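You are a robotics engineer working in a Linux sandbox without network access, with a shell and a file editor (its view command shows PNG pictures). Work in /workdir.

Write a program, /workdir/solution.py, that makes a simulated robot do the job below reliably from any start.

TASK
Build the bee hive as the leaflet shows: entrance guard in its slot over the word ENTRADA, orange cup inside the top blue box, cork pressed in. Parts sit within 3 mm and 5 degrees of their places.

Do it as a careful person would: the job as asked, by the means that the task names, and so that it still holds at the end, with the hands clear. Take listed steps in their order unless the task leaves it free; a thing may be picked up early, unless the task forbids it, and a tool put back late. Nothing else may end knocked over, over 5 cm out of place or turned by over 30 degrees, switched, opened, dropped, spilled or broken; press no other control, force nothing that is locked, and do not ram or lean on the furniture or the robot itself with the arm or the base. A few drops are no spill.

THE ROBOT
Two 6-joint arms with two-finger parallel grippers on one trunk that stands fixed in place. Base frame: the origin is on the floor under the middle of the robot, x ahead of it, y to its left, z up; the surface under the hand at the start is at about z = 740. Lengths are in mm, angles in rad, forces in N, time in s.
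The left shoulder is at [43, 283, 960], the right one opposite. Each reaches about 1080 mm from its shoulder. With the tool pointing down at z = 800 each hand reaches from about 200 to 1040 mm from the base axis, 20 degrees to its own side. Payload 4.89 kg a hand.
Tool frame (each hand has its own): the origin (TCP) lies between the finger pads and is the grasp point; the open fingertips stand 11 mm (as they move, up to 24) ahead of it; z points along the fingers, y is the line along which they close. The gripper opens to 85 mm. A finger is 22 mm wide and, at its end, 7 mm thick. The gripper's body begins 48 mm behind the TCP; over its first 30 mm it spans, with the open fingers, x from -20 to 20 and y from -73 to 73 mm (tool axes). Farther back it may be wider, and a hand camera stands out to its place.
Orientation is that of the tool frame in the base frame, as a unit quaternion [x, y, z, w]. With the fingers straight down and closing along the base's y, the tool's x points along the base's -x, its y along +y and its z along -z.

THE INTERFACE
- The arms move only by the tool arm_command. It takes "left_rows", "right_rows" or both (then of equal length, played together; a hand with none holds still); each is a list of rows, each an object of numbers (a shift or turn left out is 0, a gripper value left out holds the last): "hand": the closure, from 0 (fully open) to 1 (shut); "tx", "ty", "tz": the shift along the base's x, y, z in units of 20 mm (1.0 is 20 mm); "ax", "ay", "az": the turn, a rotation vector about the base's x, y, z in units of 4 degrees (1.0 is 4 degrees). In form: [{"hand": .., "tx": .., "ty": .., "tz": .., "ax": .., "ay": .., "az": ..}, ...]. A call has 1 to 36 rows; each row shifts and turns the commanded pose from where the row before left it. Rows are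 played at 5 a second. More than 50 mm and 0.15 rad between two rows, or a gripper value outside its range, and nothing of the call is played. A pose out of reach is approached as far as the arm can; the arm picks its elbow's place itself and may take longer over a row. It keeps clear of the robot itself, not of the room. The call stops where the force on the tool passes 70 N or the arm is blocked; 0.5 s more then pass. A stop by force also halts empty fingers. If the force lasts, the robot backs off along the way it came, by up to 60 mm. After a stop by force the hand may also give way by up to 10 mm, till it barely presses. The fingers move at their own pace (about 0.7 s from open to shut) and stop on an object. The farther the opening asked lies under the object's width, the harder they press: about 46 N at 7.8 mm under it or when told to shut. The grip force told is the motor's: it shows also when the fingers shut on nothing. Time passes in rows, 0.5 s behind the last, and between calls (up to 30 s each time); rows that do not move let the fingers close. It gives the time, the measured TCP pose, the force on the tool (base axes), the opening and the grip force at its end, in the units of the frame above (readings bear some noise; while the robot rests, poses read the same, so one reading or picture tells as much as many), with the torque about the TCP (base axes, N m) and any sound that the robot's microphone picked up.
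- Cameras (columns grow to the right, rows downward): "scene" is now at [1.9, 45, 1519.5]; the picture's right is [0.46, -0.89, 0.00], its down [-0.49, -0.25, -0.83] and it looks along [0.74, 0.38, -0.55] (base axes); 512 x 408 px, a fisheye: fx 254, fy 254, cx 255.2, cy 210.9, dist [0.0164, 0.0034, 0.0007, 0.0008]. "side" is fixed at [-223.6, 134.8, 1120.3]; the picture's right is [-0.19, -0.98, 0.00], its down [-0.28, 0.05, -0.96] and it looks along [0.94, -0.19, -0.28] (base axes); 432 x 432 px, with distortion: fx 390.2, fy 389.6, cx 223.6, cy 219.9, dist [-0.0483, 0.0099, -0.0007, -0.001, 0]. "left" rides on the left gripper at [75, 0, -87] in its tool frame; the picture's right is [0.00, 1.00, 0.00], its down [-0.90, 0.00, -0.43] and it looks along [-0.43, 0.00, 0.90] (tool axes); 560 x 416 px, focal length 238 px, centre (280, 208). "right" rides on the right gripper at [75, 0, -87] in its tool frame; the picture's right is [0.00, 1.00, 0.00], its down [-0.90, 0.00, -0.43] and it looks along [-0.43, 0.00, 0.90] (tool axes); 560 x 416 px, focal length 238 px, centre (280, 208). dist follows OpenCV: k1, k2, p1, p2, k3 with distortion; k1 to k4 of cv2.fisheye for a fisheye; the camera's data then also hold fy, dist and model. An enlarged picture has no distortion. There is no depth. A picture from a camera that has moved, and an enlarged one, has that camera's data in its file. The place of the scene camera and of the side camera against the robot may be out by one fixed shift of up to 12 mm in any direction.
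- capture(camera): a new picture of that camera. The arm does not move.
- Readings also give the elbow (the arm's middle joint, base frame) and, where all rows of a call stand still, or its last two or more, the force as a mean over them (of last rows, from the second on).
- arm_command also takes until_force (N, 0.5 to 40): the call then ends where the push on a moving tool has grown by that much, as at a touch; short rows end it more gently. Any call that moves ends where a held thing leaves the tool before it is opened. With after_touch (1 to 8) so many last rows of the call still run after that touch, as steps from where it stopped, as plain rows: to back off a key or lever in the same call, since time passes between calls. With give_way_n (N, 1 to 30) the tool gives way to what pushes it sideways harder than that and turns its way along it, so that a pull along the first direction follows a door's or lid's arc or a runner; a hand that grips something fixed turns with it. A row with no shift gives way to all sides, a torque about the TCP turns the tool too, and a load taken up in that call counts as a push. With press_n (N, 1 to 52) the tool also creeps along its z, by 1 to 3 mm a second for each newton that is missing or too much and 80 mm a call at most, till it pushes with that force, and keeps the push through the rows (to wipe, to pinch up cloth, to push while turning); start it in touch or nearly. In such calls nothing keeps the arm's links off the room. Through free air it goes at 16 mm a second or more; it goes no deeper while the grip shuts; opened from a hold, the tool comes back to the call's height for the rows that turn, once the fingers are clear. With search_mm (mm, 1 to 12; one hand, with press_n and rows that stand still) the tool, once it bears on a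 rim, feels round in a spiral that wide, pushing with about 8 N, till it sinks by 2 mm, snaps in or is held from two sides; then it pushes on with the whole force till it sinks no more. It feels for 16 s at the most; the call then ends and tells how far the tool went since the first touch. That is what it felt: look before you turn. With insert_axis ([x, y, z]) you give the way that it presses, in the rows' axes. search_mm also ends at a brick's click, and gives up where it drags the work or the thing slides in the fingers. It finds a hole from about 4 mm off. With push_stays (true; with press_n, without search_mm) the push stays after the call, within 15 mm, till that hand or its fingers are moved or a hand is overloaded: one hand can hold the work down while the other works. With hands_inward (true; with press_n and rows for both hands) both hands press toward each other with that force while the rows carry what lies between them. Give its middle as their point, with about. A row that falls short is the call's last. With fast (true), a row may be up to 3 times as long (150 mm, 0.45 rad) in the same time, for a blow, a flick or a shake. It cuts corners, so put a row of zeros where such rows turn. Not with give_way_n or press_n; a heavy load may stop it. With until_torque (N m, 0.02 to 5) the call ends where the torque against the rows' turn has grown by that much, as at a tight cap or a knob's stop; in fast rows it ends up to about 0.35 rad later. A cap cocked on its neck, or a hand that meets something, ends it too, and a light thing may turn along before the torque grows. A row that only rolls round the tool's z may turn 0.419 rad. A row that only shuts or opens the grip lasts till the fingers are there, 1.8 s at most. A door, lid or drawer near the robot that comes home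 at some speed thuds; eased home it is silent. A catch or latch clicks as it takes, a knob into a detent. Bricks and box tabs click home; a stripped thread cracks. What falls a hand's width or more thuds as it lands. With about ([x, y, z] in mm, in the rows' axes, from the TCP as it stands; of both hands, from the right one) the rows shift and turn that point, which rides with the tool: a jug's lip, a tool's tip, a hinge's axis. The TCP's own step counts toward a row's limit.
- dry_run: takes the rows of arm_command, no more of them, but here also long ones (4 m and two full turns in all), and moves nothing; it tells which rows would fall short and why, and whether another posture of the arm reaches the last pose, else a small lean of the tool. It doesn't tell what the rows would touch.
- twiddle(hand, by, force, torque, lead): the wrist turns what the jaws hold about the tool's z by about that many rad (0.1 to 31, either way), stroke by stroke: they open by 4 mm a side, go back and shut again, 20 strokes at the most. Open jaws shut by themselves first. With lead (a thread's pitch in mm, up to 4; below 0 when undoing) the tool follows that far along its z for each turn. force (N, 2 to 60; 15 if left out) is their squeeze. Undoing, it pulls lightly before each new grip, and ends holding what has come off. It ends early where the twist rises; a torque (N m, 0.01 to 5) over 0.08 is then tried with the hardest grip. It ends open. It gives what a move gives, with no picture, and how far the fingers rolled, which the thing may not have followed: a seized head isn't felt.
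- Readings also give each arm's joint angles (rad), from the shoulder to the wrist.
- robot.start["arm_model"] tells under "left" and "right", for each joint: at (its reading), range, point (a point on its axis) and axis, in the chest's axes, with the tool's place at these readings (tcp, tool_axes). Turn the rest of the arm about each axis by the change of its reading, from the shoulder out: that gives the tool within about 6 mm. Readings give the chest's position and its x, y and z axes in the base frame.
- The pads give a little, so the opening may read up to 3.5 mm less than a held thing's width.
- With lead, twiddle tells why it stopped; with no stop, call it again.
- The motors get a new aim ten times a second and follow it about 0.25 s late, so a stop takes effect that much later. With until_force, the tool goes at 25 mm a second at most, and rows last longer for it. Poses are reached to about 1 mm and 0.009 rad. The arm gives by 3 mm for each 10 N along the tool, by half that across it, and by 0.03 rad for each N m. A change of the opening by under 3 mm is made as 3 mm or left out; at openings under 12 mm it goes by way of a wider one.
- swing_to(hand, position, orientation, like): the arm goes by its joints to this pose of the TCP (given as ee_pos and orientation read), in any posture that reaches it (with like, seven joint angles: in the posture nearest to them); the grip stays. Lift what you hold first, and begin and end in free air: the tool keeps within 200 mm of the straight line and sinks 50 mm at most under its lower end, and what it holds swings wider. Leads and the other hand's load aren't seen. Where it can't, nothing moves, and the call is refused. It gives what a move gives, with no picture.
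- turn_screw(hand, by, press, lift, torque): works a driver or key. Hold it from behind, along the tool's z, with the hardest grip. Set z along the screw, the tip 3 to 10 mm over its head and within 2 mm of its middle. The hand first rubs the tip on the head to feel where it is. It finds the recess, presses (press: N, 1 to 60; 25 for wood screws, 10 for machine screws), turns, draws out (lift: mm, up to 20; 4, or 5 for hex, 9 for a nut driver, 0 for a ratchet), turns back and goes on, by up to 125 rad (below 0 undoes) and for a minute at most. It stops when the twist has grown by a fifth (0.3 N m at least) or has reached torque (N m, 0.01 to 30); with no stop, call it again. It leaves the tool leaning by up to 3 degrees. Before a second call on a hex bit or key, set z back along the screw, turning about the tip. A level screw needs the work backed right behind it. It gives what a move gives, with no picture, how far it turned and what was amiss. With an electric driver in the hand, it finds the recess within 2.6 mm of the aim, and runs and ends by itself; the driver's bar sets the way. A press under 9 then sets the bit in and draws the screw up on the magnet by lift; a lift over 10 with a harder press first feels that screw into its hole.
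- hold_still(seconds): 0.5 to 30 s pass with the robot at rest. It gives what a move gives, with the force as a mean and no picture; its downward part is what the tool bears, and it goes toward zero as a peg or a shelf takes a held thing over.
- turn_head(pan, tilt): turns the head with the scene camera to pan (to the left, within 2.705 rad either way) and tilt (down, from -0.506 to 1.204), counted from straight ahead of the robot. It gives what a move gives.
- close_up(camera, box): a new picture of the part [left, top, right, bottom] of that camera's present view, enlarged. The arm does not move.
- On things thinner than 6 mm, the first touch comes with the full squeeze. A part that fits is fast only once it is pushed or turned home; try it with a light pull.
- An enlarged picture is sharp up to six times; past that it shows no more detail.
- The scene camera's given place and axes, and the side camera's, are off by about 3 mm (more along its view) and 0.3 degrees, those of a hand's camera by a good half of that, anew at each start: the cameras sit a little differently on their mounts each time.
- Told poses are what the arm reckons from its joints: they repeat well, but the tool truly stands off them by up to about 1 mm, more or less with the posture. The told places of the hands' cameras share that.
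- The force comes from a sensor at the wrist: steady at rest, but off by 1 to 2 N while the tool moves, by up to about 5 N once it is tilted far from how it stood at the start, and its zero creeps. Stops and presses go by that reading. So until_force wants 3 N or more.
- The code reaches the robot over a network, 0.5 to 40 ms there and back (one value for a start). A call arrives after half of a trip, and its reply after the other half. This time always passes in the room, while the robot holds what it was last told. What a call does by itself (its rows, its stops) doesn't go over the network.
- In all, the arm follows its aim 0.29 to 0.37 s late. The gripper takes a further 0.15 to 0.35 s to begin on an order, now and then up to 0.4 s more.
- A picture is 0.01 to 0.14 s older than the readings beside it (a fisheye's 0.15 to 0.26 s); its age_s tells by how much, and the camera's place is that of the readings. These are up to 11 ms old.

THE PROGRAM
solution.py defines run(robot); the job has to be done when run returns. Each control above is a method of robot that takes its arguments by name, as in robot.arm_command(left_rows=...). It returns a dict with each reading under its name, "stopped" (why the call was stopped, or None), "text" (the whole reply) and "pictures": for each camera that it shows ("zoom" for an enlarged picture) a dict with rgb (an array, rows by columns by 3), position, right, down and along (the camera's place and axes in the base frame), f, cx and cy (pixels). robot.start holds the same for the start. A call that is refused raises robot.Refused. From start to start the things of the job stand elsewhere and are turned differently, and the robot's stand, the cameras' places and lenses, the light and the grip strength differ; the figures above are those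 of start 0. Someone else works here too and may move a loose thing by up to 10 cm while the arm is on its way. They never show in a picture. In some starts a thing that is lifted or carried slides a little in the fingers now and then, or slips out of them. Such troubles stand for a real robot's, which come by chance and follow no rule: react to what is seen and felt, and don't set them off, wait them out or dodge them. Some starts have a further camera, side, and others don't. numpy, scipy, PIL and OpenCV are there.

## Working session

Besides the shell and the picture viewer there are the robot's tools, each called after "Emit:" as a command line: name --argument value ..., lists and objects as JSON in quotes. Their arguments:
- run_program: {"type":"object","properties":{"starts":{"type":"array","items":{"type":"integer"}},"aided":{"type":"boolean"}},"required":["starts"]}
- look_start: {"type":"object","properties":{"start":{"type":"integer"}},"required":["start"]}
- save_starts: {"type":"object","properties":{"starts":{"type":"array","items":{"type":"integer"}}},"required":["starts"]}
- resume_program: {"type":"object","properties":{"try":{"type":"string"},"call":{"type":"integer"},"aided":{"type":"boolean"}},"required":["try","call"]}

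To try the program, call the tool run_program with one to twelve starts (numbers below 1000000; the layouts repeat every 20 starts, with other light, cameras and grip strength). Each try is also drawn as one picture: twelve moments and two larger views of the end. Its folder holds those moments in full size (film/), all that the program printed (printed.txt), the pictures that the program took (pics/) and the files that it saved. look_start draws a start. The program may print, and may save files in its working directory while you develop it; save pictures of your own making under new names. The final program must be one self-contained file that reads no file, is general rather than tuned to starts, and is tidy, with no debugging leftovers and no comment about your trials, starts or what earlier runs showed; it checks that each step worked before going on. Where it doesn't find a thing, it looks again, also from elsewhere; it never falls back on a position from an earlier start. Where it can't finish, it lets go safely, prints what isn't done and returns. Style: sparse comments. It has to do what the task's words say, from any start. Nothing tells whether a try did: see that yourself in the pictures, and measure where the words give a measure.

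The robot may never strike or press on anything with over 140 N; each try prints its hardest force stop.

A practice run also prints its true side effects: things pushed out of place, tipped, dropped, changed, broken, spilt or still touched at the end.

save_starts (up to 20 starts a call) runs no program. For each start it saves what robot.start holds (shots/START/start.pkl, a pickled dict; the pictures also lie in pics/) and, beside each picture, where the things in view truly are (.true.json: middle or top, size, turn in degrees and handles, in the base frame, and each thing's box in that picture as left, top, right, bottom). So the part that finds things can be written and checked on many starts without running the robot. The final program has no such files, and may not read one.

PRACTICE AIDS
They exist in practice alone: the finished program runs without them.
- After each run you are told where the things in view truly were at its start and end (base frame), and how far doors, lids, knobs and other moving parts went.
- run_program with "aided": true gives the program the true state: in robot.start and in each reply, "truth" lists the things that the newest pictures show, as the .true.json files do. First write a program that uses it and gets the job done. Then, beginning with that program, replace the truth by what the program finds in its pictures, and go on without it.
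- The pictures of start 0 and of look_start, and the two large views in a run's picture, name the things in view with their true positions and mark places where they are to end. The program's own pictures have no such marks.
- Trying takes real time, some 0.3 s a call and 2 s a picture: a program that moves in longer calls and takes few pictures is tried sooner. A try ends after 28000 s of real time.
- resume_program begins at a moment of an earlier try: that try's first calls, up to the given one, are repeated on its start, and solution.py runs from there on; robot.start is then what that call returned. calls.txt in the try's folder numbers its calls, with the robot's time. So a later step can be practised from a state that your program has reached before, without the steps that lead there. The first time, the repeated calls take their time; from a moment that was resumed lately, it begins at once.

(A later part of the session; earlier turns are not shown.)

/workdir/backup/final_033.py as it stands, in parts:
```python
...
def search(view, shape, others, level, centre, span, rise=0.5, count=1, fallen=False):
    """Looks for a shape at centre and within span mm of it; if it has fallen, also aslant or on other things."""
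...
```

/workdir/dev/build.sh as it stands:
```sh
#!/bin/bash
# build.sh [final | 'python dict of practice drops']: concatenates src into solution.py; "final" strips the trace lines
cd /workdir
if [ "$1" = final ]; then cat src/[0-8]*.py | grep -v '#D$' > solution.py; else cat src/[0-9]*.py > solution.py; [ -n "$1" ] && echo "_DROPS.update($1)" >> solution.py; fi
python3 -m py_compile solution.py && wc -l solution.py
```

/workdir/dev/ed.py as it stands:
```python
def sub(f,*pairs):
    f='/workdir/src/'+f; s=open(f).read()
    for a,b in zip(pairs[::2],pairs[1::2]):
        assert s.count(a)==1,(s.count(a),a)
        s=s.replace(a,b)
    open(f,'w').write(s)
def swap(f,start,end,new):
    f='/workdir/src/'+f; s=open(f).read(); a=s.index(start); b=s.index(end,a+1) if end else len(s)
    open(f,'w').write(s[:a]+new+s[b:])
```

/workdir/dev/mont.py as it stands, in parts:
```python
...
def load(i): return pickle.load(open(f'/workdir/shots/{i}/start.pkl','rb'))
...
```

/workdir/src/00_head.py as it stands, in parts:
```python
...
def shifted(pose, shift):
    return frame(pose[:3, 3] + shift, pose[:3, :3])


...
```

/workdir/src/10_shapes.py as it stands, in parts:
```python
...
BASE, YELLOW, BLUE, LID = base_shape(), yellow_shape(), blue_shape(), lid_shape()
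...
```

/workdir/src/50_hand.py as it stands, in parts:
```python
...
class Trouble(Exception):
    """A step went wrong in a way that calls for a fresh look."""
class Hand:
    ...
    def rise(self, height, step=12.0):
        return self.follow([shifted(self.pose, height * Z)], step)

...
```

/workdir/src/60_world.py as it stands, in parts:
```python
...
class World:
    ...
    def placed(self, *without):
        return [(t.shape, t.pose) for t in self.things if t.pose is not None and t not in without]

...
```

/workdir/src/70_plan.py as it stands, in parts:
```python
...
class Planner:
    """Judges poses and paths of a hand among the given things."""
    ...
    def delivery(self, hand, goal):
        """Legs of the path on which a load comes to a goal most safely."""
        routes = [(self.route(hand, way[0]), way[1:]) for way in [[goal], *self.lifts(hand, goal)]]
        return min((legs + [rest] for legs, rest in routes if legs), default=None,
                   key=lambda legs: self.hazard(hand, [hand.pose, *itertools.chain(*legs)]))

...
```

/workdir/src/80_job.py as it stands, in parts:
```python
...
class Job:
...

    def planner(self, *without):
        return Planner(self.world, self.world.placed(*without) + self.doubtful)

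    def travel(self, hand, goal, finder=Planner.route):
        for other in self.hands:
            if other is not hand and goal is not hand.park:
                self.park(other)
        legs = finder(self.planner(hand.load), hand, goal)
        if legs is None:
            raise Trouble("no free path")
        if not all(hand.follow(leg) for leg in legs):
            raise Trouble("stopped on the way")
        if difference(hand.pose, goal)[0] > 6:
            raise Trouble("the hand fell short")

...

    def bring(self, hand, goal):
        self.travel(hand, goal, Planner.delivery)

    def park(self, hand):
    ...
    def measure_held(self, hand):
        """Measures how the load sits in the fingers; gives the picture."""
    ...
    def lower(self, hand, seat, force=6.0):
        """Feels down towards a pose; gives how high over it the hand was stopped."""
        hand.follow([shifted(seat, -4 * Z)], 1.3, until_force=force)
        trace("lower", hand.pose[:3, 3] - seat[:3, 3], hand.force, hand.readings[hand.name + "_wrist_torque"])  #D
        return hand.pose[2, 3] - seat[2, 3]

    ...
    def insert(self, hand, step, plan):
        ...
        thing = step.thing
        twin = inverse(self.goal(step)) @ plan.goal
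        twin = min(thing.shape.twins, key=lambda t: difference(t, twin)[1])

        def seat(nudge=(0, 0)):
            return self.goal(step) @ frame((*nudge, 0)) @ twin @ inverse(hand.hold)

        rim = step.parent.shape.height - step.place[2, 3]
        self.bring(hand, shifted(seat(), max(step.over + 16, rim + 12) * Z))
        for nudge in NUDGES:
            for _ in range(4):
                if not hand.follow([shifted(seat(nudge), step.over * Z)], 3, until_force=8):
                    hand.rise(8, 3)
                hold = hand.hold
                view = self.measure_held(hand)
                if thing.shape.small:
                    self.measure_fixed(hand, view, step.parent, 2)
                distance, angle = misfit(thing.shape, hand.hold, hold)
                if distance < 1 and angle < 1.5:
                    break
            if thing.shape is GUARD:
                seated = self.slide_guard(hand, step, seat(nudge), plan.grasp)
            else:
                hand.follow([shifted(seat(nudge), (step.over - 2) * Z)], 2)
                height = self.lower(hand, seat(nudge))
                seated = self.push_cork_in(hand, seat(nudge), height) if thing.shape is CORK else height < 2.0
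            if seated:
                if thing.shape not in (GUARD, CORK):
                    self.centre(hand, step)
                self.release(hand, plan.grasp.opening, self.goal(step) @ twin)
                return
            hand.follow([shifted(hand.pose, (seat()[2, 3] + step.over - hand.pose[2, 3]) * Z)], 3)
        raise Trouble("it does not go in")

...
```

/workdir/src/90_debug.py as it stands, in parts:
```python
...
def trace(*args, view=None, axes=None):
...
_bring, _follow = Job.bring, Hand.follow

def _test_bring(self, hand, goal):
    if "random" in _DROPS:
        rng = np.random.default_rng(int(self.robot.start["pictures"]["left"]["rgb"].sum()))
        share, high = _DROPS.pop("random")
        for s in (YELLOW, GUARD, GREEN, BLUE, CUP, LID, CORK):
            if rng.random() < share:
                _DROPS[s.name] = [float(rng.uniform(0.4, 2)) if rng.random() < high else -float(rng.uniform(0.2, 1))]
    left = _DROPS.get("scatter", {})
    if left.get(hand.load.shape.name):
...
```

View /workdir/view/a.png

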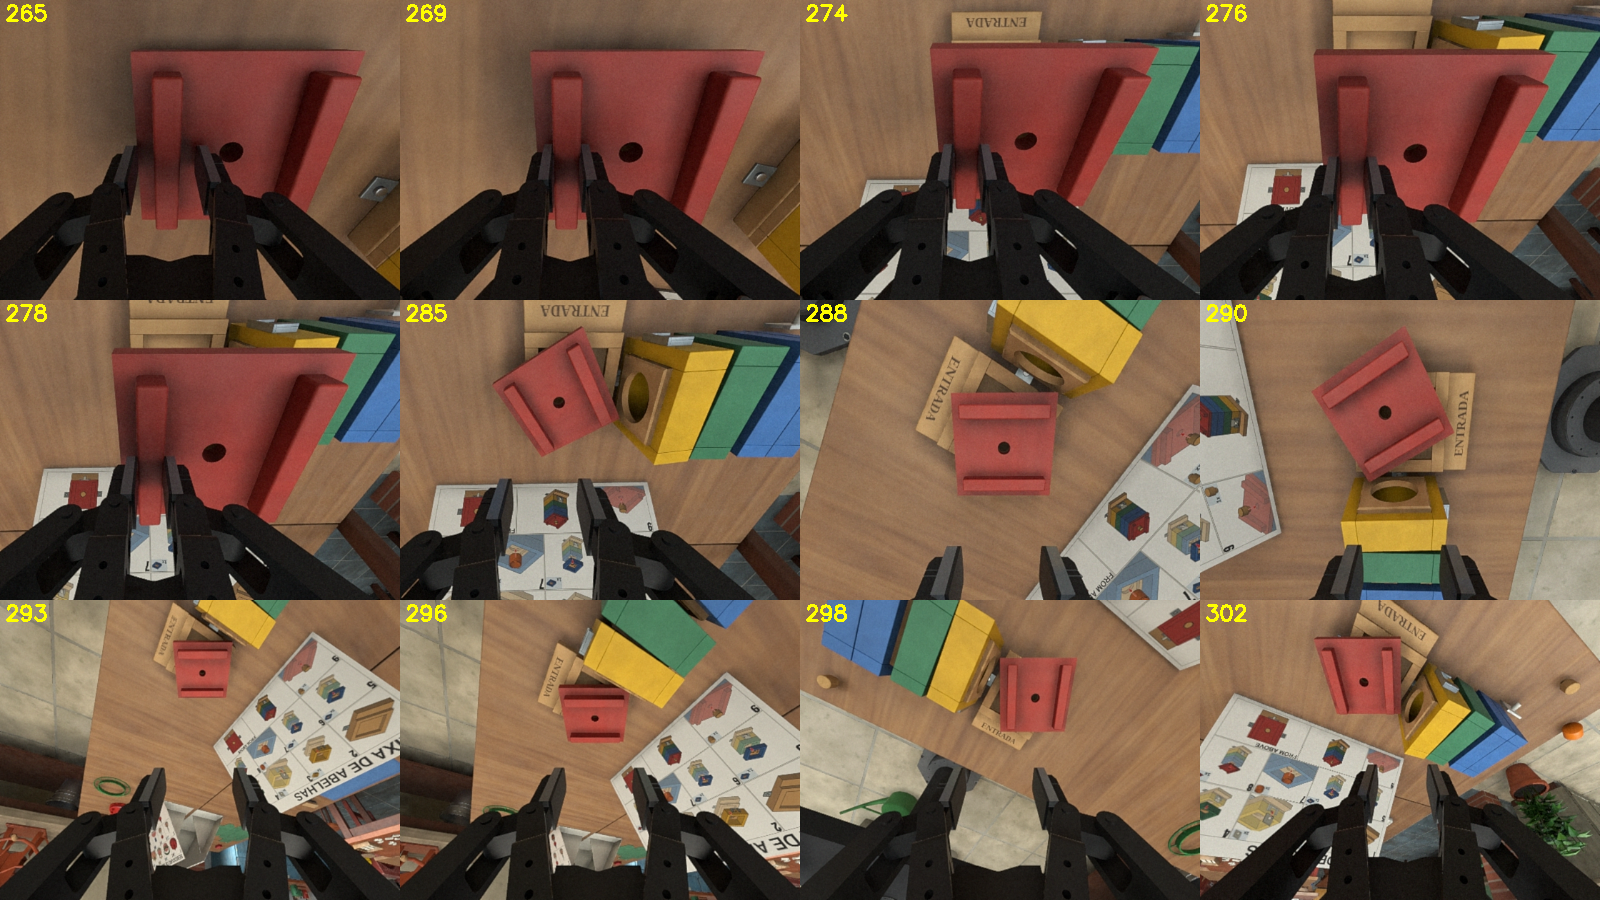

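```bash
cd /workdir && cat > solution.py <<'E'
def run(robot):
    s = robot.start
    print({k: v for k, v in s.items() if k not in ("pictures", "arm_model", "text", "truth")})
    robot.capture(camera="right")
    robot.close_up(camera="scene", box=[120, 130, 300, 290])
    r = robot.capture(camera="left")
    for t in r.get("truth", []):
        print(t)
E
```

```text
(no output)
```

Emit:
resume_program --try "033_start1030" --call 235 --aided true

```text
start 1030: the program ran to its end; ended at 471 s after 3 calls; force stops 0; side effects: hive lid is still touched; picture: runs/034_start1030/film.png
truly, at the start (base frame, mm): entrance guard middle [858.0, -38.0, 753.0], turned 93.0 degrees; brood box middle [832.0, 129.0, 766.0], turned -94.0 degrees; upper brood box middle [777.0, -202.0, 766.0], turned -74.0 degrees; honey super middle [632.0, 171.0, 761.0], turned -68.0 degrees; honey super middle [598.0, -209.0, 761.0], turned 95.0 degrees; feeder cup middle [749.0, 347.0, 753.0], turned -96.0 degrees; hive lid middle [719.0, -386.0, 760.0], turned -47.0 degrees; vent cork middle [577.0, 299.0, 754.0], turned -114.0 degrees; parts block middle [785.0, 255.0, 748.0], turned -90.0 degrees; feeder bottle middle [780.0, -645.0, 822.0], turned -180.0 degrees
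truly, at the end (base frame, mm): entrance guard middle [662.0, -40.0, 799.0], turned -90.0 degrees; brood box middle [731.0, -40.0, 791.0], turned -90.0 degrees; upper brood box middle [735.0, -40.0, 836.0], turned -90.0 degrees; honey super middle [734.0, -40.0, 911.0], turned -90.0 degrees; honey super middle [735.0, -39.0, 876.0], turned 90.0 degrees; feeder cup middle [734.0, -40.0, 908.0], turned -156.0 degrees; hive lid middle [731.0, -192.0, 816.0], turned -90.0 degrees; vent cork middle [577.0, 299.0, 754.0], turned -114.0 degrees; leaflet middle [1033.0, -77.0, 873.0], turned -90.0 degrees; feeder bottle middle [780.0, -645.0, 822.0], turned -180.0 degrees
{'stopped': None, 'time': 470.6, 'left_ee_pos': [421.1, 470.3, 1090.1], 'left_orientation': [-0.003, 1.0, 0.0, 0.001], 'left_ft_force': [0.0, 0.1, 0.4], 'left_wrist_torque': [-0.01, 0.02, -0.03], 'left_finger_gap': 50.8, 'left_grip_force': 0.0, 'left_joint angles': [-0.515, -0.367, 0.0, 2.0, 1.635, 1.569, -0.51], 'left_elbow': [-69.0, 338.8, 1357.0], 'right_ee_pos': [735.4, -232.4, 861.0], 'right_orientation': [0.001, 1.0, 0.003, 0.005], 'right_ft_force': [0.0, -0.1, -2.0], 'right_wrist_torque': [-0.06, -0.03, 0.0], 'right_finger_gap': 16.5, 'right_grip_force': 52.7, 'right_joint angles': [0.077, 0.627, 0.0, 1.485, 2.122, 1.566, 0.079], 'right_elbow': [307.9, -394.2, 1304.0], "right joints allow a turn about the tool's z of": [2.967, -3.142], 'chest position': [0.1, -0.1, 960.0], 'chest axes': [[1.0, 0.0001, 0.0], [-0.0001, 1.0, 0.0], [0.0, 0.0, 1.0]], 'head pan, tilt': [-0.419, 0.78]}
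{'name': 'entrance guard', 'centre': [662.0, -40.0, 799.0], 'size': [40.0, 20.0, 44.0], 'yaw': -90.0, 'tilt': 3, 'foot_top_z': [776.0, 821.0]}
{'name': 'brood box', 'centre': [731.0, -40.0, 791.0], 'size': [124.0, 132.0, 52.0], 'yaw': -90.0, 'tilt': 0, 'foot_top_z': [765.0, 817.0]}
{'name': 'upper brood box', 'centre': [735.0, -40.0, 836.0], 'size': [124.0, 124.0, 52.0], 'yaw': -90.0, 'tilt': 0, 'foot_top_z': [810.0, 862.0]}
{'name': 'honey super', 'centre': [734.0, -40.0, 911.0], 'size': [124.0, 124.0, 42.0], 'yaw': -90.0, 'tilt': 0, 'foot_top_z': [890.0, 932.0]}
{'name': 'honey super', 'centre': [735.0, -39.0, 876.0], 'size': [124.0, 124.0, 42.0], 'yaw': 90.0, 'tilt': 0, 'foot_top_z': [855.0, 897.0]}
{'name': 'feeder cup', 'centre': [734.0, -40.0, 908.0], 'size': [36.0, 36.0, 26.0], 'yaw': -156.0, 'tilt': 0, 'foot_top_z': [895.0, 921.0]}
{'name': 'hive lid', 'centre': [731.0, -192.0, 816.0], 'size': [128.0, 128.0, 40.0], 'yaw': -90.0, 'tilt': 14, 'foot_top_z': [775.0, 858.0]}
{'name': 'vent cork', 'centre': [577.0, 299.0, 754.0], 'size': [24.0, 24.0, 28.0], 'yaw': -114.0, 'tilt': 0, 'foot_top_z': [740.0, 768.0]}
{'name': 'leaflet', 'centre': [1033.0, -77.0, 873.0], 'size': [420.0, 193.0, 265.0], 'yaw': -90.0, 'tilt': 0, 'foot_top_z': [740.0, 1005.0]}
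{'name': 'feeder bottle', 'centre': [780.0, -645.0, 822.0], 'size': [56.0, 56.0, 164.0], 'yaw': -180.0, 'tilt': 0, 'foot_top_z': [740.0, 904.0]}
```

Emit:
resume_program --try "033_start1030" --call 236 --aided true

```text
start 1030: the program ran to its end; ended at 474 s after 3 calls; force stops 0; side effects: hive lid is still touched; picture: runs/035_start1030/film.png
truly, at the start (base frame, mm): entrance guard middle [858.0, -38.0, 753.0], turned 93.0 degrees; brood box middle [832.0, 129.0, 766.0], turned -94.0 degrees; upper brood box middle [777.0, -202.0, 766.0], turned -74.0 degrees; honey super middle [632.0, 171.0, 761.0], turned -68.0 degrees; honey super middle [598.0, -209.0, 761.0], turned 95.0 degrees; feeder cup middle [749.0, 347.0, 753.0], turned -96.0 degrees; hive lid middle [719.0, -386.0, 760.0], turned -47.0 degrees; vent cork middle [577.0, 299.0, 754.0], turned -114.0 degrees; parts block middle [785.0, 255.0, 748.0], turned -90.0 degrees; feeder bottle middle [780.0, -645.0, 822.0], turned -180.0 degrees
truly, at the end (base frame, mm): entrance guard middle [659.0, 242.0, 760.0], turned -2.0 degrees; brood box middle [738.0, 63.0, 805.0], turned 92.0 degrees; upper brood box middle [738.0, 119.0, 802.0], turned -89.0 degrees; honey super middle [736.0, 208.0, 802.0], turned -91.0 degrees; honey super middle [735.0, 172.0, 802.0], turned 88.0 degrees; feeder cup middle [628.0, 430.0, 758.0], turned 161.0 degrees; hive lid middle [733.0, -41.0, 963.0], turned -90.0 degrees; vent cork middle [577.0, 299.0, 754.0], turned -114.0 degrees; leaflet middle [1033.0, -77.0, 873.0], turned -90.0 degrees; parts block middle [786.0, 263.0, 748.0], turned -92.0 degrees
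{'stopped': None, 'time': 473.7, 'left_ee_pos': [421.4, 470.1, 1090.0], 'left_orientation': [-0.003, 1.0, 0.0, 0.001], 'left_ft_force': [-0.3, 0.0, 0.5], 'left_wrist_torque': [0.0, -0.02, -0.03], 'left_finger_gap': 50.8, 'left_grip_force': 0.0, 'left_joint angles': [-0.515, -0.367, 0.0, 2.0, 1.635, 1.569, -0.51], 'left_elbow': [-69.0, 338.8, 1357.0], 'right_ee_pos': [735.5, -84.0, 1003.7], 'right_orientation': [0.002, 1.0, -0.001, 0.002], 'right_ft_force': [0.3, 0.1, -1.9], 'right_wrist_torque': [-0.09, 0.03, 0.01], 'right_finger_gap': 16.1, 'right_grip_force': 52.7, 'right_joint angles': [0.284, 0.641, 0.0, 1.073, 1.716, 1.574, 0.288], 'right_elbow': [301.9, -342.2, 1301.0], "right joints allow a turn about the tool's z of": [2.618, -3.316], 'chest position': [0.2, -0.1, 960.0], 'chest axes': [[1.0, 0.0, -0.0001], [0.0, 1.0, 0.0], [0.0001, 0.0, 1.0]], 'head pan, tilt': [-0.419, 0.78]}
{'name': 'entrance guard', 'centre': [659.0, 242.0, 760.0], 'size': [40.0, 20.0, 44.0], 'yaw': -2.0, 'tilt': 90, 'foot_top_z': [740.0, 780.0]}
{'name': 'brood box', 'centre': [738.0, 63.0, 805.0], 'size': [124.0, 132.0, 52.0], 'yaw': 92.0, 'tilt': 98, 'foot_top_z': [740.0, 870.0]}
{'name': 'upper brood box', 'centre': [738.0, 119.0, 802.0], 'size': [124.0, 124.0, 52.0], 'yaw': -89.0, 'tilt': 90, 'foot_top_z': [740.0, 864.0]}
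{'name': 'honey super', 'centre': [736.0, 208.0, 802.0], 'size': [124.0, 124.0, 42.0], 'yaw': -91.0, 'tilt': 90, 'foot_top_z': [740.0, 864.0]}
{'name': 'honey super', 'centre': [735.0, 172.0, 802.0], 'size': [124.0, 124.0, 42.0], 'yaw': 88.0, 'tilt': 90, 'foot_top_z': [740.0, 864.0]}
{'name': 'feeder cup', 'centre': [628.0, 430.0, 758.0], 'size': [36.0, 36.0, 26.0], 'yaw': 161.0, 'tilt': 90, 'foot_top_z': [738.0, 778.0]}
{'name': 'hive lid', 'centre': [733.0, -41.0, 963.0], 'size': [128.0, 128.0, 40.0], 'yaw': -90.0, 'tilt': 9, 'foot_top_z': [932.0, 994.0]}
{'name': 'vent cork', 'centre': [577.0, 299.0, 754.0], 'size': [24.0, 24.0, 28.0], 'yaw': -114.0, 'tilt': 0, 'foot_top_z': [740.0, 768.0]}
{'name': 'leaflet', 'centre': [1033.0, -77.0, 873.0], 'size': [420.0, 193.0, 265.0], 'yaw': -90.0, 'tilt': 0, 'foot_top_z': [740.0, 1005.0]}
{'name': 'parts block', 'centre': [786.0, 263.0, 748.0], 'size': [70.0, 110.0, 17.0], 'yaw': -92.0, 'tilt': 0, 'foot_top_z': [740.0, 757.0]}
```

```bash
cd /workdir && cp backup/final_033.py solution.py
python - <<'E'
import re,glob,numpy as np,collections
rows=collections.defaultdict(list); tot=collections.Counter()
for f in sorted(glob.glob('/workdir/runs/0[123]*/trace.txt')):
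    if int(f.split('/')[-2][:3])<15: continue
    first=False
    for l in open(f):
        if ' grip ' in l: first=True
        m=re.search(r'held (.*?) \[\[.*? e([\d.]+) .*?\] d\[(.*?)\] w\[(.*?)\]',l)
        if m:
            d=np.array(eval(m[3])); w=np.array(eval(m[4])); tot[m[1]]+=first
            if np.linalg.norm(d)>3 or np.linalg.norm(w)>3: rows[m[1]].append((f.split('/')[-2],l.split()[0],'first' if first else '',m[2],d.tolist(),w.tolist()))
            first=False
for k,v in rows.items():
    print(k,len(v),'of',tot[k])
    if k not in('cup','cork','guard'):
        for r in v: print('   ',*r)
E
```

```text
guard 33 of 151
cork 6 of 152
green box 6 of 86
    019_start51 c114  0.91 [-0.1, -0.0, 3.9] [0.1, 0.2, -0.0]
    020_start61 c145  0.88 [0.0, -0.0, 5.9] [-0.2, 0.3, 0.0]
    020_start64 c182  0.94 [0.2, 0.2, 7.0] [-0.4, -0.4, 0.0]
    022_start72 c247  0.84 [-0.2, -0.1, 3.7] [-0.1, 0.1, 0.1]
    023_start64 c132  0.90 [0.1, 0.2, 6.2] [-0.3, -0.2, -0.0]
    027_start1012 c109 first 0.88 [-0.7, 0.6, 3.2] [-0.6, -1.0, -0.0]
lid 9 of 74
    019_start51 c215  0.89 [0.5, 0.3, 3.5] [0.1, -3.1, -0.8]
    019_start55 c190  0.78 [0.4, -0.5, 4.5] [0.6, -0.9, 1.0]
    022_start79 c641  0.89 [0.0, 0.1, 6.5] [-0.8, 0.7, -0.1]
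    023_start66 c262 first 0.92 [-0.8, -3.1, 10.7] [6.5, -0.4, 0.2]
    024_start1000 c225  0.88 [-0.1, -0.1, 3.7] [-0.2, -0.3, -0.0]
    025_start1008 c205  0.92 [0.0, -0.0, 3.6] [0.6, 0.2, 0.1]
    030_start1020 c201  0.88 [-0.0, 0.2, 6.4] [-0.1, 0.1, -0.1]
    032_start1004 c414  0.47 [-28.0, -0.1, -0.8] [1.0, -36.1, -1.9]
    032_start1006 c323  0.56 [-27.8, 0.0, -1.6] [-1.4, -35.5, 2.3]
blue box 15 of 140
    020_start64 c246  0.90 [0.3, 0.1, 6.3] [-0.2, -0.1, 0.2]
    020_start66 c167  0.84 [-0.1, -0.0, 6.3] [0.2, -0.0, 0.0]
    021_start68 c85 first 0.88 [0.9, 0.1, 2.9] [-0.5, 2.9, 0.1]
    021_start70 c285  0.91 [0.0, 0.0, 4.9] [-0.1, -0.1, -0.0]
    023_start66 c200  0.87 [-0.1, -0.1, 6.7] [0.1, 0.2, 0.2]
    024_start1005 c130  0.93 [-0.2, -0.1, 6.4] [0.1, -0.8, 0.0]
    024_start1005 c142  0.87 [0.1, 0.0, 4.2] [-0.0, 0.5, 0.0]
    025_start1007 c136  0.90 [-0.1, -0.0, 6.9] [0.0, -0.4, -0.0]
    025_start1007 c163  0.90 [0.0, -0.0, 9.6] [-0.3, 0.0, 0.1]
    025_start1008 c116  0.93 [0.2, -0.0, 3.5] [-0.1, 1.3, -0.1]
    026_start1012 c135  0.87 [-0.1, 0.1, 6.1] [-0.2, -0.2, 0.1]
    027_start1012 c139  0.87 [-0.1, -0.1, 3.3] [0.0, -0.2, 0.0]
    027_start1012 c164  0.86 [0.2, 0.0, 5.9] [-0.4, 0.2, 0.2]
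    027_start1013 c147  0.88 [0.0, -0.0, 3.9] [0.1, 0.2, -0.0]
    028_start1017 c183  0.86 [-0.4, 0.0, 12.1] [0.1, -0.0, 0.1]
cup 4 of 105
yellow box 3 of 89
    022_start68 c46 first 0.91 [0.7, -0.4, 3.1] [0.4, 1.1, 0.3]
    025_start1011 c69  0.90 [-0.0, 0.0, 4.1] [-0.0, 0.1, 0.1]
    031_start1004 c119 first 0.78 [1.5, -1.7, -2.6] [4.0, 0.9, 1.1]
```

```bash
cd /workdir; for d in runs/0[23]*; do if ! grep -q "_DROPS.update" $d/solution.py; then echo "$(basename $d): $(grep -v -E 'in its place$' $d/printed.txt | cut -c1-50 | uniq | tr '\n' ';' | cut -c1-200)"; fi; done
```

```text
024_start1000: lid: stopped on the way;
024_start1001: 
024_start1002: 
024_start1003: 
024_start1004: 
024_start1005: lid: it did not come up;
024_start1006: Not done: cork;
025_start1004: 
025_start1006: 
025_start1007: blue box: stopped on the way;
025_start1008: blue box: stopped on the way;
025_start1009: 
025_start1010: 
025_start1011: 
026_start1012: 
026_start1013: cup: stopped on the way;cup: no free path;Not done: cup, lid, cork;
026_start1014: 
026_start1015: 
026_start1016: 
026_start1017: lid: it did not come up;cork: stopped on the way;
026_start1018: 
029_start1019: 
029_start1020: guard: stopped on the way;green box: it does not go in;
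029_start1021: 
029_start1022: 
029_start1023: 
029_start1024: 
030_start1020: 
033_start1025: cork: stopped on the way;lid: stopped on the way;
033_start1026: 
033_start1027: 
033_start1028: 
033_start1029: 
033_start1030: cup: it has left the fingers;lid: stopped on the way;lid: no way to take it;Not done: lid, cork;
034_start1030: {'stopped': None, 'time': 470.6, 'left_ee_pos': [4;{'name': 'entrance guard', 'centre': [662.0, -40.0;{'name': 'brood box', 'centre': [731.0, -40.0, 791;{'name': 'upper brood box', 'centre': [735.0, -
035_start1030: {'stopped': None, 'time': 473.7, 'left_ee_pos': [4;{'name': 'entrance guard', 'centre': [659.0, 242.0;{'name': 'brood box', 'centre': [738.0, 63.0, 805.;{'name': 'upper brood box', 'centre': [738.0, 1
```

```bash
cd /workdir && python - <<'E'
import re,glob,numpy as np,collections
H=collections.defaultdict(list)
for f in sorted(glob.glob('/workdir/runs/0[123]*/trace.txt')):
    if int(f.split('/')[-2][:3])<19: continue
    name=None; later=None
    for l in open(f):
        m=re.search(r'plan (.*?) \[\w+ cost \S+ later (\S+)',l)
        if m: name,later=m[1],m[2]
        if 'TROUBLE' in l: later='x'
        m=re.search(r' lower (\[.*?\]) (\[.*?\])',l)
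        if m and name: H[name,later=='None'].append((eval(m[1])[2],eval(m[2])[2],f.split('/')[-2]))
for k,v in sorted(H.items()):
    h=np.array([x[0] for x in v]); print(k,len(h),np.percentile(h,[0,2,10,50,90,100]).round(1),[x for x in v if x[0]<-2.6][:5])
E
```

```text
('blue box', False) 3 [-2.2 -2.1 -1.8 -0.6 -0.5 -0.5] []
('blue box', True) 143 [-1.2 -0.9 -0.6 -0.2  4.3  6.2] []
('cork', False) 58 [-3.5 -2.5 -1.5 -0.5  0.2  0.7] [(-3.5, -0.4, '022_start68')]
('cork', True) 100 [-1.8 -1.2 -0.6  0.2  7.2  9.2] []
('cup', False) 15 [-2.  -1.9 -1.5 -0.6 -0.1  0.1] []
('cup', True) 60 [-0.9 -0.7 -0.6 -0.2  0.9  4.8] []
('green box', False) 11 [-1.8 -1.7 -1.2 -0.4 -0.   0.6] []
('green box', True) 106 [-0.8 -0.6 -0.4  0.3  6.1  6.9] []
('guard', False) 104 [-4.8 -4.6 -4.2 -1.4  4.   7.8] [(-3.04, 0.4, '021_start67'), (-4.38, 0.4, '021_start67'), (-4.34, 0.7, '021_start67'), (-3.45, 0.7, '021_start67'), (-4.15, 1.6, '021_start67')]
('guard', True) 5 [-4.6 -4.6 -4.4 -3.8 -1.6 -0.3] [(-3.8, 0.1, '021_start67'), (-4.6, 0.0, '021_start67'), (-3.5, 2.2, '021_start67'), (-3.99, 2.1, '021_start67')]
('lid', False) 4 [-1.2 -1.1 -0.8  0.5  1.   1. ] []
('lid', True) 67 [-0.5 -0.4 -0.3  0.4  4.7  7.7] []
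('yellow box', False) 3 [-1.1 -1.1 -0.9 -0.3  1.6  2.1] []
('yellow box', True) 70 [-0.5 -0.5 -0.3  0.   0.6  5.5] []
```

```bash
cd /workdir && for f in runs/0[123]*/trace.txt; do awk -v f=$(basename $(dirname $f)) '/DROP (lid|blue box)|TROUBLE (lid|blue box) (stopped|it has left|it did not)/{ if(!p){p=1; n=($0~/lid/)?"lid":"blue"; last=$0} } /STOP.*left the tool/{stop=$0} p&&($0 ~ "plan "n){ print f, substr(last,1,70), (last~/DROP/)?"":substr(stop,index(stop,"measured one")+12), "=>", substr($0,index($0,"from")); p=0}' $f; done
```

```text
020_start61 c176 41s DROP blue box 0.76 [785.06, -191.24, 888.75]  => from [785.0, -209.0, 740.0] lean 0
020_start61 c281 45s TROUBLE lid it did not come up  [-0.6, 0.5, 0.2] [861.7, -342.4, 809.3] 507.90 => from [905.0, -343.0, 740.0] lean 0
020_start64 c309 55s DROP lid 1.78 [835.62, -171.78, 974.43]  => from [836.0, -178.0, 933.0] lean 5
020_start66 c231 54s DROP lid 1.29 [734.47, -218.27, 974.92]  => from [736.0, -223.0, 740.0] lean 0
021_start70 c267 78s TROUBLE blue box stopped on the way  [0.4, 0.5, 0.5] [644.7, 169.5, 853.7] 532.70 => from [645.0, 129.0, 739.0] lean 0
023_start60 c340 89s DROP lid -0.22 [873.58, -293.27, 833.89]  => from [854.0, -291.0, 740.0] lean 0
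023_start62 c284 69s DROP lid 0.63 [785.86, -141.61, 921.22]  => from [758.0, -176.0, 740.0] lean 0
023_start64 c173 37s TROUBLE blue box stopped on the way  [-0.6, -0.4, 0.4] [782.8, 11.2, 853.6] 342.10 => from [835.0, 13.0, 739.0] lean 12
023_start64 c284 42s DROP lid 1.78 [835.65, -172.47, 974.27]  => from [835.0, -177.0, 933.0] lean 5
023_start64 c298 43s TROUBLE lid stopped on the way  [-0.2, 0.0, -0.1] [835.1, -216.1, 1030.5] 513.80 => from [892.0, -157.0, 1019.0]
023_start66 c249 42s TROUBLE lid it did not come up  [0.1, 0.5, -0.2] [789.3, -435.2, 808.7] 460.30 => from [831.0, -428.0, 740.0] lean 0
023_start66 c266 43s DROP lid 1.29 [735.6, -198.0, 973.65]  => from [740.0, -361.0, 779.0]
024_start1000 c207 36s TROUBLE lid stopped on the way  [-0.1, -0.6, 1.3] [711.7, -62.0, 1005.5] 394.20 => from [780.0, -161.0, 740.0] lean 0
024_start1005 c208 32s TROUBLE lid it did not come up  [0.0, -0.3, 0.5] [925.3, -320.7, 810.0] 369.70 => from [884.0, -308.0, 740.0] lean 0
025_start1007 c118 26s TROUBLE blue box stopped on the way  [0.0, 1.3, -0.8] [731.4, -139.3, 854.0] 229.10 => from [780.0, -142.0, 740.0] lean 0
025_start1008 c140 29s TROUBLE blue box stopped on the way  [0.2, 0.1, -0.5] [788.3, 129.7, 960.4] 256.80 => from [743.0, 156.0, 740.0] lean 0
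026_start1017 c216 41s TROUBLE lid it did not come up  [0.0, 0.0, -0.9] [858.4, -441.4, 810.4] 402.90 => from [884.0, -409.0, 741.0] lean 0
028_start1008 c162 68s DROP blue box -0.69 [702.21, -141.43, 834.81]  => from [704.0, -169.0, 740.0] lean 0
028_start1008 c292 86s DROP lid -0.63 [735.1, -224.01, 833.17]  => from [733.0, -248.0, 740.0] lean 0
028_start1009 c255 68s DROP blue box -0.50 [644.21, -231.55, 837.12]  => from [624.0, -244.0, 740.0] lean 0
028_start1014 c280 139s DROP lid 1.21 [784.25, -150.67, 974.06]  => from [685.0, -341.0, 778.0]
028_start1016 c218 59s DROP lid -0.91 [767.37, -316.61, 834.41]  => from [770.0, -366.0, 740.0] lean 0
028_start1017 c140 52s DROP blue box -0.23 [679.49, 179.67, 821.43]  => from [695.0, 199.0, 740.0] lean 0
028_start1017 c250 66s DROP lid -0.90 [862.81, -311.82, 834.38]  => from [869.0, -337.0, 740.0] lean 0
```

```bash
cd /workdir && for f in runs/02[3-9]*/trace.txt runs/03*/trace.txt; do awk '/between lid/{p=1} p&&/ grip /{printf "%s ", $0; p=2} p==2&&/held lid|TROUBLE/{print substr($0,index($0,"] d[")+2); p=0}' $f; done | cut -c1-150 | head -60
```

```text
c336 89s grip 16.00 67.00 [-0.1, 0.1, 0.1] d[-0.1, 0.5, 0.1] w[0.1, -0.1, -0.1]
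c351 90s grip 16.00 66.90 [0.5, -0.4, 0.5] d[0.4, -0.0, -0.0] w[-0.0, 0.4, -0.3]
c278 69s grip 16.10 37.00 [0.1, 0.5, 0.0] d[0.1, -0.3, -0.3] w[-0.2, -0.0, 0.0]
c295 70s grip 16.10 36.80 [-0.7, -0.3, 0.7] d[-0.1, -0.3, -0.0] w[-0.2, -0.0, 0.0]
c278 42s grip 15.90 38.10 [-1.1, 0.4, 0.3] d[-0.1, 0.4, 0.1] w[-0.1, 0.1, 0.1]
c295 43s grip 15.90 37.70 [0.0, -0.3, 1.0] d[0.1, 0.2, -0.1] w[0.2, 0.2, 0.1]
c248 42s grip 16.10 64.10 [-0.7, 1.9, 0.3] 249 42s TROUBLE lid it did not come up
c260 42s grip 16.10 63.60 [-0.8, -0.3, 1.5] d[-0.8, -3.1, 10.7] w[6.5, -0.4, 0.2]
c271 80s grip 16.00 67.50 [-0.3, 0.6, 0.3] d[-0.1, -0.3, -0.1] w[-0.2, -0.0, 0.0]
c202 36s grip 16.10 29.90 [-0.4, -0.3, 1.6] d[0.0, 0.8, 0.2] w[0.6, -0.3, 0.3]
c218 37s grip 16.10 29.70 [-0.3, -0.3, 1.5] d[-0.0, 0.3, 0.1] w[0.2, -0.1, 0.2]
c214 35s grip 15.90 50.40 [1.3, 0.6, 0.5] d[0.2, 0.1, -0.3] w[0.2, 0.1, -0.0]
c200 41s grip 16.00 60.40 [1.4, -0.3, -0.1] d[-0.2, -1.0, 0.1] w[0.2, 0.2, 0.1]
c176 35s grip 15.90 38.10 [-2.1, 0.8, 0.6] d[1.3, -0.9, 0.1] w[0.1, 0.1, -0.5]
c233 45s grip 16.00 36.60 [0.1, -0.3, 0.9] d[0.2, -0.5, -0.0] w[0.0, 0.1, -0.3]
c207 32s grip 16.00 52.20 [-0.9, -0.4, 0.3] 208 32s TROUBLE lid it did not come up
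c219 33s grip 16.00 52.50 [0.1, 0.2, -0.1] d[-0.2, -0.2, -0.6] w[-0.4, -0.0, 0.3]
c183 37s grip 15.80 36.00 [-0.6, 0.1, -1.0] d[0.0, -0.1, 0.0] w[-0.1, -0.1, 0.0]
c247 39s grip 16.00 37.00 [-0.8, -0.5, 1.4] d[0.2, -0.5, 0.1] w[-0.0, -0.0, -0.2]
c201 30s grip 15.80 35.40 [-0.5, -0.4, -0.5] d[-0.3, -0.4, -0.3] w[-0.3, -0.3, 0.4]
c205 31s grip 16.00 46.70 [-1.3, 0.8, 0.6] d[-0.2, 0.1, 0.1] w[0.1, -0.3, -0.0]
c198 32s grip 16.10 30.40 [0.0, -0.1, 0.3] d[-0.0, -1.1, 0.2] w[-0.4, -0.1, -0.1]
c193 30s grip 16.00 56.30 [-2.2, 0.9, 4.8] d[-0.0, -0.9, 0.1] w[0.1, 0.0, 0.1]
c208 39s grip 16.00 58.00 [-1.2, 0.3, 0.8] d[0.1, 0.5, 0.0] w[0.1, 0.2, -0.2]
c203 34s grip 16.10 35.70 [0.2, -0.8, 0.3] d[0.2, 0.2, -0.1] w[-0.0, 0.4, 0.1]
c202 52s grip 16.10 75.50 [0.2, 0.4, 0.2] d[-0.2, 0.3, -0.0] w[0.1, 0.0, 0.2]
c212 52s grip 16.00 44.20 [0.0, -0.3, 2.0] d[-0.1, -0.8, -0.1] w[0.2, 0.0, 0.1]
c194 46s grip 16.10 35.00 [-0.3, -0.3, -0.5] d[0.2, 0.3, -0.2] w[0.7, 0.4, -0.0]
c208 48s grip 16.00 60.60 [-0.8, -0.3, 0.8] d[-0.1, -1.2, -0.0] w[-0.3, -0.1, 0.1]
c215 41s grip 16.00 39.00 [0.0, 0.0, 0.6] 216 41s TROUBLE lid it did not come up
c227 41s grip 16.00 38.60 [0.3, -0.8, -0.2] d[-0.3, 0.7, 0.1] w[0.0, -0.1, 0.3]
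c206 48s grip 16.00 35.90 [-0.6, 0.1, 0.6] d[0.0, 1.0, 0.2] w[0.5, -0.5, 0.3]
c235 77s grip 15.90 50.80 [0.9, 0.7, 0.1] d[0.2, 0.2, -0.2] w[-0.0, 0.0, -0.4]
c211 54s grip 16.00 51.50 [-0.3, -0.5, 0.9] d[-0.1, -0.2, 0.4] w[-0.5, 0.0, -0.1]
c236 75s grip 16.10 75.30 [-2.5, -0.7, 3.7] d[-0.3, 0.0, -0.3] w[0.3, -0.4, -0.1]
c231 62s grip 16.00 51.80 [0.0, -0.1, 0.6] d[0.0, -0.9, 0.2] w[-0.1, -0.1, -0.1]
c221 63s grip 16.00 35.80 [0.1, -0.5, -0.5] d[-0.1, 1.0, 0.2] w[0.0, -0.3, -0.2]
c288 69s grip 16.00 60.40 [0.3, 0.0, 0.7] d[-0.1, -0.9, -0.1] w[0.0, 0.1, 0.2]
c288 84s grip 16.10 31.10 [-1.2, -0.2, 0.8] d[-0.0, -0.8, -0.2] w[-0.0, 0.0, -0.0]
c303 88s grip 16.10 31.00 [-0.7, -0.1, 0.9] d[-0.0, -0.9, -0.2] w[-0.1, -0.1, -0.1]
c392 94s grip 16.00 56.60 [-1.3, 0.2, -0.2] d[-0.1, -0.8, -0.1] w[0.3, 0.1, 0.1]
c276 137s grip 16.00 44.10 [0.4, 0.1, 1.0] d[-0.4, -0.9, -0.1] w[-0.2, -0.6, 0.0]
c214 57s grip 16.00 61.00 [-1.1, -0.3, 0.8] d[0.1, -1.3, -0.0] w[-0.1, 0.1, -0.1]
c229 61s grip 16.00 60.50 [-0.8, -0.1, 0.5] d[-0.2, -1.4, 0.2] w[0.1, -0.2, 0.1]
c246 65s grip 16.00 39.50 [0.4, -0.1, -0.1] d[0.3, 0.5, 0.4] w[0.5, -0.2, -0.1]
c261 67s grip 16.00 38.60 [0.3, -0.2, -0.4] d[-0.2, 0.8, -0.1] w[-0.0, -0.6, -0.0]
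c194 45s grip 16.00 33.50 [-1.2, 0.3, 0.8] d[-0.1, -0.1, -0.0] w[-0.3, 0.2, -0.2]
c272 96s grip 15.90 37.90 [-1.7, -2.2, 2.4] d[0.2, -0.8, -0.1] w[-0.2, -0.0, -0.4]
c337 320s grip 32.00 37.60 [-1.5, -0.8, -0.2] d[0.0, -0.0, -0.3] w[0.0, -0.2, -0.0]
c340 105s grip 16.00 37.20 [-1.9, -1.4, 1.4] d[-0.3, -0.2, 0.7] w[0.6, 0.2, 0.2]
c405 457s grip 34.00 35.70 [-0.3, 0.3, 5.8] d[0.1, 0.4, 0.5] w[-0.3, 0.2, 0.0]
c273 104s grip 15.80 36.10 [-1.6, 1.4, 0.5] d[-0.2, -0.5, 0.2] w[-0.1, 0.1, 0.1]
c314 303s grip 32.30 33.60 [0.6, -0.9, 3.3] d[0.1, -0.2, 0.7] w[0.2, 0.1, -0.0]
c339 306s grip 15.80 35.80 [-0.8, -0.3, -0.2] d[-0.2, -0.4, -0.4] w[-0.6, -0.6, 0.0]
```

```bash
cd /workdir && cat > /tmp/e.py <<'E'
exec(open('/workdir/dev/ed.py').read())
# room for a sagging load
sub('70_plan.py',"""        return min((legs + [rest] for legs, rest in routes if legs), default=None,""",
"""        return min((legs + [[pose] for pose in rest] for legs, rest in routes if legs), default=None,""")
sub('80_job.py',"""    def travel(self, hand, goal, finder=Planner.route):
""","""    def travel(self, hand, goal, finder=Planner.route, extra=()):
""","""        legs = finder(self.planner(hand.load), hand, goal)
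""","""        legs = finder(self.planner(hand.load, extra), hand, goal)
""","""    def planner(self, *without):
        return Planner(self.world, self.world.placed(*without) + self.doubtful)
""","""    def planner(self, without=None, extra=()):
        return Planner(self.world, [*self.world.placed(without), *self.doubtful, *extra])
""","""    def bring(self, hand, goal):
        self.travel(hand, goal, Planner.delivery)
""","""    def bring(self, hand, goal, parent):
        \"\"\"Carries a load over the hive, so high that it stays clear even if it sags in the fingers.\"\"\"
        sag = Z * (32 if hand.load.shape is LID else 0 if hand.load.shape.small else 6)
        self.travel(hand, shifted(goal, sag), Planner.delivery, [(parent.shape, shifted(parent.pose, sag))])
""","""        self.bring(hand, shifted(seat(), max(step.over + 16, rim + 12) * Z))
""","""        self.bring(hand, shifted(seat(), max(step.over + 16, rim + 12) * Z), step.parent)
        self.measure_held(hand)
""","""                height = self.lower(hand, seat(nudge))
""","""                height = self.lower(hand, seat(nudge))
                if height < -3.2:
                    hand.rise(step.over + rim, 3)
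                    raise Trouble("nothing is felt under it")
""")
s=open('/workdir/src/90_debug.py').read()
s=s.replace("def _test_bring(self, hand, goal):","def _test_bring(self, hand, goal, parent):").replace("    _bring(self, hand, goal)","    _bring(self, hand, goal, parent)")
open('/workdir/src/90_debug.py','w').write(s)
E
python /tmp/e.py; grep -n "self.planner(.*,.*)" src/80_job.py | grep -v "extra" | cut -c1-150; dev/build.sh; ls runs/034_start1030/pics; cat dev/common.py | head -60
```

```text
82:            if self.planner(hand.load).route(hand, pose) is not None:
195:        vantages = self.planner(hand.load).vantages([hand], parent, others, turns, (0.6, 0.9))
206:        self.visit(self.planner().vantages([hand], self.base, placed, turns, (distance,)))
277:        vantages = self.planner(thing).vantages(self.hands, thing, self.world.placed(thing), distances=(distance,))
351:        now, then, plans = self.planner(thing), self.planner_at(step), []
414:            way = self.planner(thing).way_in(hand, thing, grasp)
438:        found = self.planner(thing).drag(self.hands, thing) if thing.shape.small else None
443:        over = self.planner(thing).over(thing.shape, thing.pose, pose, 0)
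560:        strain, drop = self.planner(step.thing).release(hand, tipped, grasp, step.most_drop + 2)
603:        vantages = self.planner().vantages([hand], thing, self.world.placed(thing), distances=(0.9, 1.3))
2461 solution.py
273_right.json
273_right.png
274_zoom.json
274_zoom.png
275_left.json
275_left.png
import sys,glob,pickle,json,time
sys.path.insert(0,'/workdir/dev')
for _f in sorted(glob.glob('/workdir/src/[0-9]*.py')): exec(compile(open(_f).read(),_f,'exec'))
from tri import loadpic
from mont import grid,save
TS={'entrance guard':GUARD,'brood box':YELLOW,'upper brood box':GREEN,'honey super':BLUE,'feeder cup':CUP,'hive lid':LID,'vent cork':CORK,'parts block':BLOCK,'leaflet':LEAFLET}
def true_pose(t):
    s=TS[t['name']]; c=np.array(t['centre']); R=turn(Z,t['yaw'])
    if s is GUARD: return frame(c)@R@turn(X,t['tilt'])@frame((0,8,-22))
    if s is YELLOW: return frame(c)@R@frame((0,4,-26))
    return frame(c)@R@turn(X,t['tilt'])@frame(-s.middle)
def draw(view,fits,others=None):
    im=np.clip(view.image,0,255).astype(np.uint8).copy()
    for f in fits:
        s,P=(f.shape,f.pose) if hasattr(f,'pose') else f
        _,px,_,_,_=view.edges(s,P,others or Solids([]))
        for u in px: cv2.circle(im,tuple(int(a*8) for a in u),7,(0,255,255),-1,cv2.LINE_AA,3)
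    return im
def load_views(d):
    out=[]
    for a,b,v,p in pickle.load(open(d+'/views.pkl','rb')):
        P=v['pose']; pic=dict(rgb=v['rgb'],f=v['f'],cx=v['centre'][0]+.5,cy=v['centre'][1]+.5,position=P[:3,3],right=P[:3,0],down=P[:3,1],along=P[:3,2])
        w=View(pic,spheres=v['spheres']).balance(v['brown']); w.tool=v['tool']; w.world=v.get('world'); out.append((a,b,w,p))
    return out
def chip(v,shape,p,size=380,text='',rad=None,others=None):
    c=v.project(carry(p,shape.middle)); r=v.scale(carry(p,shape.middle))*(rad or 1.3*shape.radius)
    M=np.array([[2*r/size,0,c[0]-r],[0,2*r/size,c[1]-r]])
    im=cv2.warpAffine(v.rgb,M,(size,size),flags=cv2.INTER_CUBIC|cv2.WARP_INVERSE_MAP)
    for u in v.edges(shape,p,others or Solids([]))[1]:
        cv2.circle(im,tuple(int(k*8) for k in (u-c+r)*size/2/r),8,(255,0,255),-1,cv2.LINE_AA,3)
    cv2.putText(im,text,(3,15),0,.5,(255,255,0),1); return im[...,::-1]
def fit_dims(make,dims,groups,sig=1.0,zfix=None,iters=6):
    """groups: list of (pose,[views],slack6,others)"""
    names=list(dims); x=np.array([dims[k] for k in names],float); x0=x.copy(); poses=[g[0] for g in groups]; tot=np.zeros((len(groups),6))
    for it in range(iters):
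        s=make(**dict(zip(names,x))); alts=[make(**dict(zip(names,x+0.02*np.eye(len(x))[i]))) for i in range(len(x))]
        n=len(x)+6*len(groups); H=np.zeros((n,n)); b=np.zeros(n); rs=[]
        for gi,(g,P) in enumerate(zip(groups,poses)):
            for v in g[1]:
                eye=carry(inverse(P),v.eye); pts,tan,tags=s.outline(eye)
                ok=~Solids([(s,LEVEL)]).hide(pts,eye); W=carry(P,pts); ok&=v.shows(W,g[3])
                px=v.project(W[ok]); nr=unit(v.project(W[ok]+0.1*tan[ok]@P[:3,:3].T)-px)[:,::-1]*[1,-1]
                sc=v.scale(P[:3,3]); wd=max(1.0,sc*(0.8 if it<2 else 0.4))
                off,wt=v.steps_near(px,nr,2*wd+1); tr=wt*np.exp(-(off/wd)**2/2); m=tr.sum(1)+1e-9; r=(tr*off).sum(1)/m; w=m/(m+.25)/max(0.7,.2*sc)**2
                J=np.zeros((ok.sum(),n))
                for i,a in enumerate(alts): J[:,i]=((v.project(carry(P,a.outline(eye)[0][ok]))-px)*nr).sum(1)/0.02
                for i in range(6):
                    D=frame(0.02*np.eye(3)[i]) if i<3 else turn(np.eye(3)[i-3],0.02)
                    J[:,len(x)+6*gi+i]=((v.project(carry(P@D,pts[ok]))-px)*nr).sum(1)/0.02
                H+=(J.T*w)@J; b+=(J.T*w)@r; rs.append(np.sqrt(np.average(r**2,weights=w))/sc)
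        pr=np.r_[np.full(len(x),sig),np.concatenate([g[2] for g in groups])]**-2.
        d=np.linalg.solve(H+np.diag(pr),b-pr*np.r_[x-x0,tot.ravel()]); x+=d[:len(x)]; tot+=d[len(x):].reshape(-1,6)
        poses=[P@frame(e[:3],spin(np.radians(e[3:]))) for P,e in zip(poses,d[len(x):].reshape(-1,6))]
    sd=np.sqrt(np.diag(np.linalg.inv(H+np.diag(pr))))
    print({k:(round(a,2),round(c,2)) for k,a,c in zip(names,x.tolist(),sd.tolist())}); print('rms',np.round(rs,2))
    for P in poses: print(np.round(P[:3,3],2),round(angle_between(P[:3,2],Z),2))
    return make(**dict(zip(names,x))),poses
def shot(s,cam):
    p=loadpic(f'/workdir/shots/{s}/pics/000_{cam}.png'); tr={}
    for c in ('scene','left','right','side'):
```

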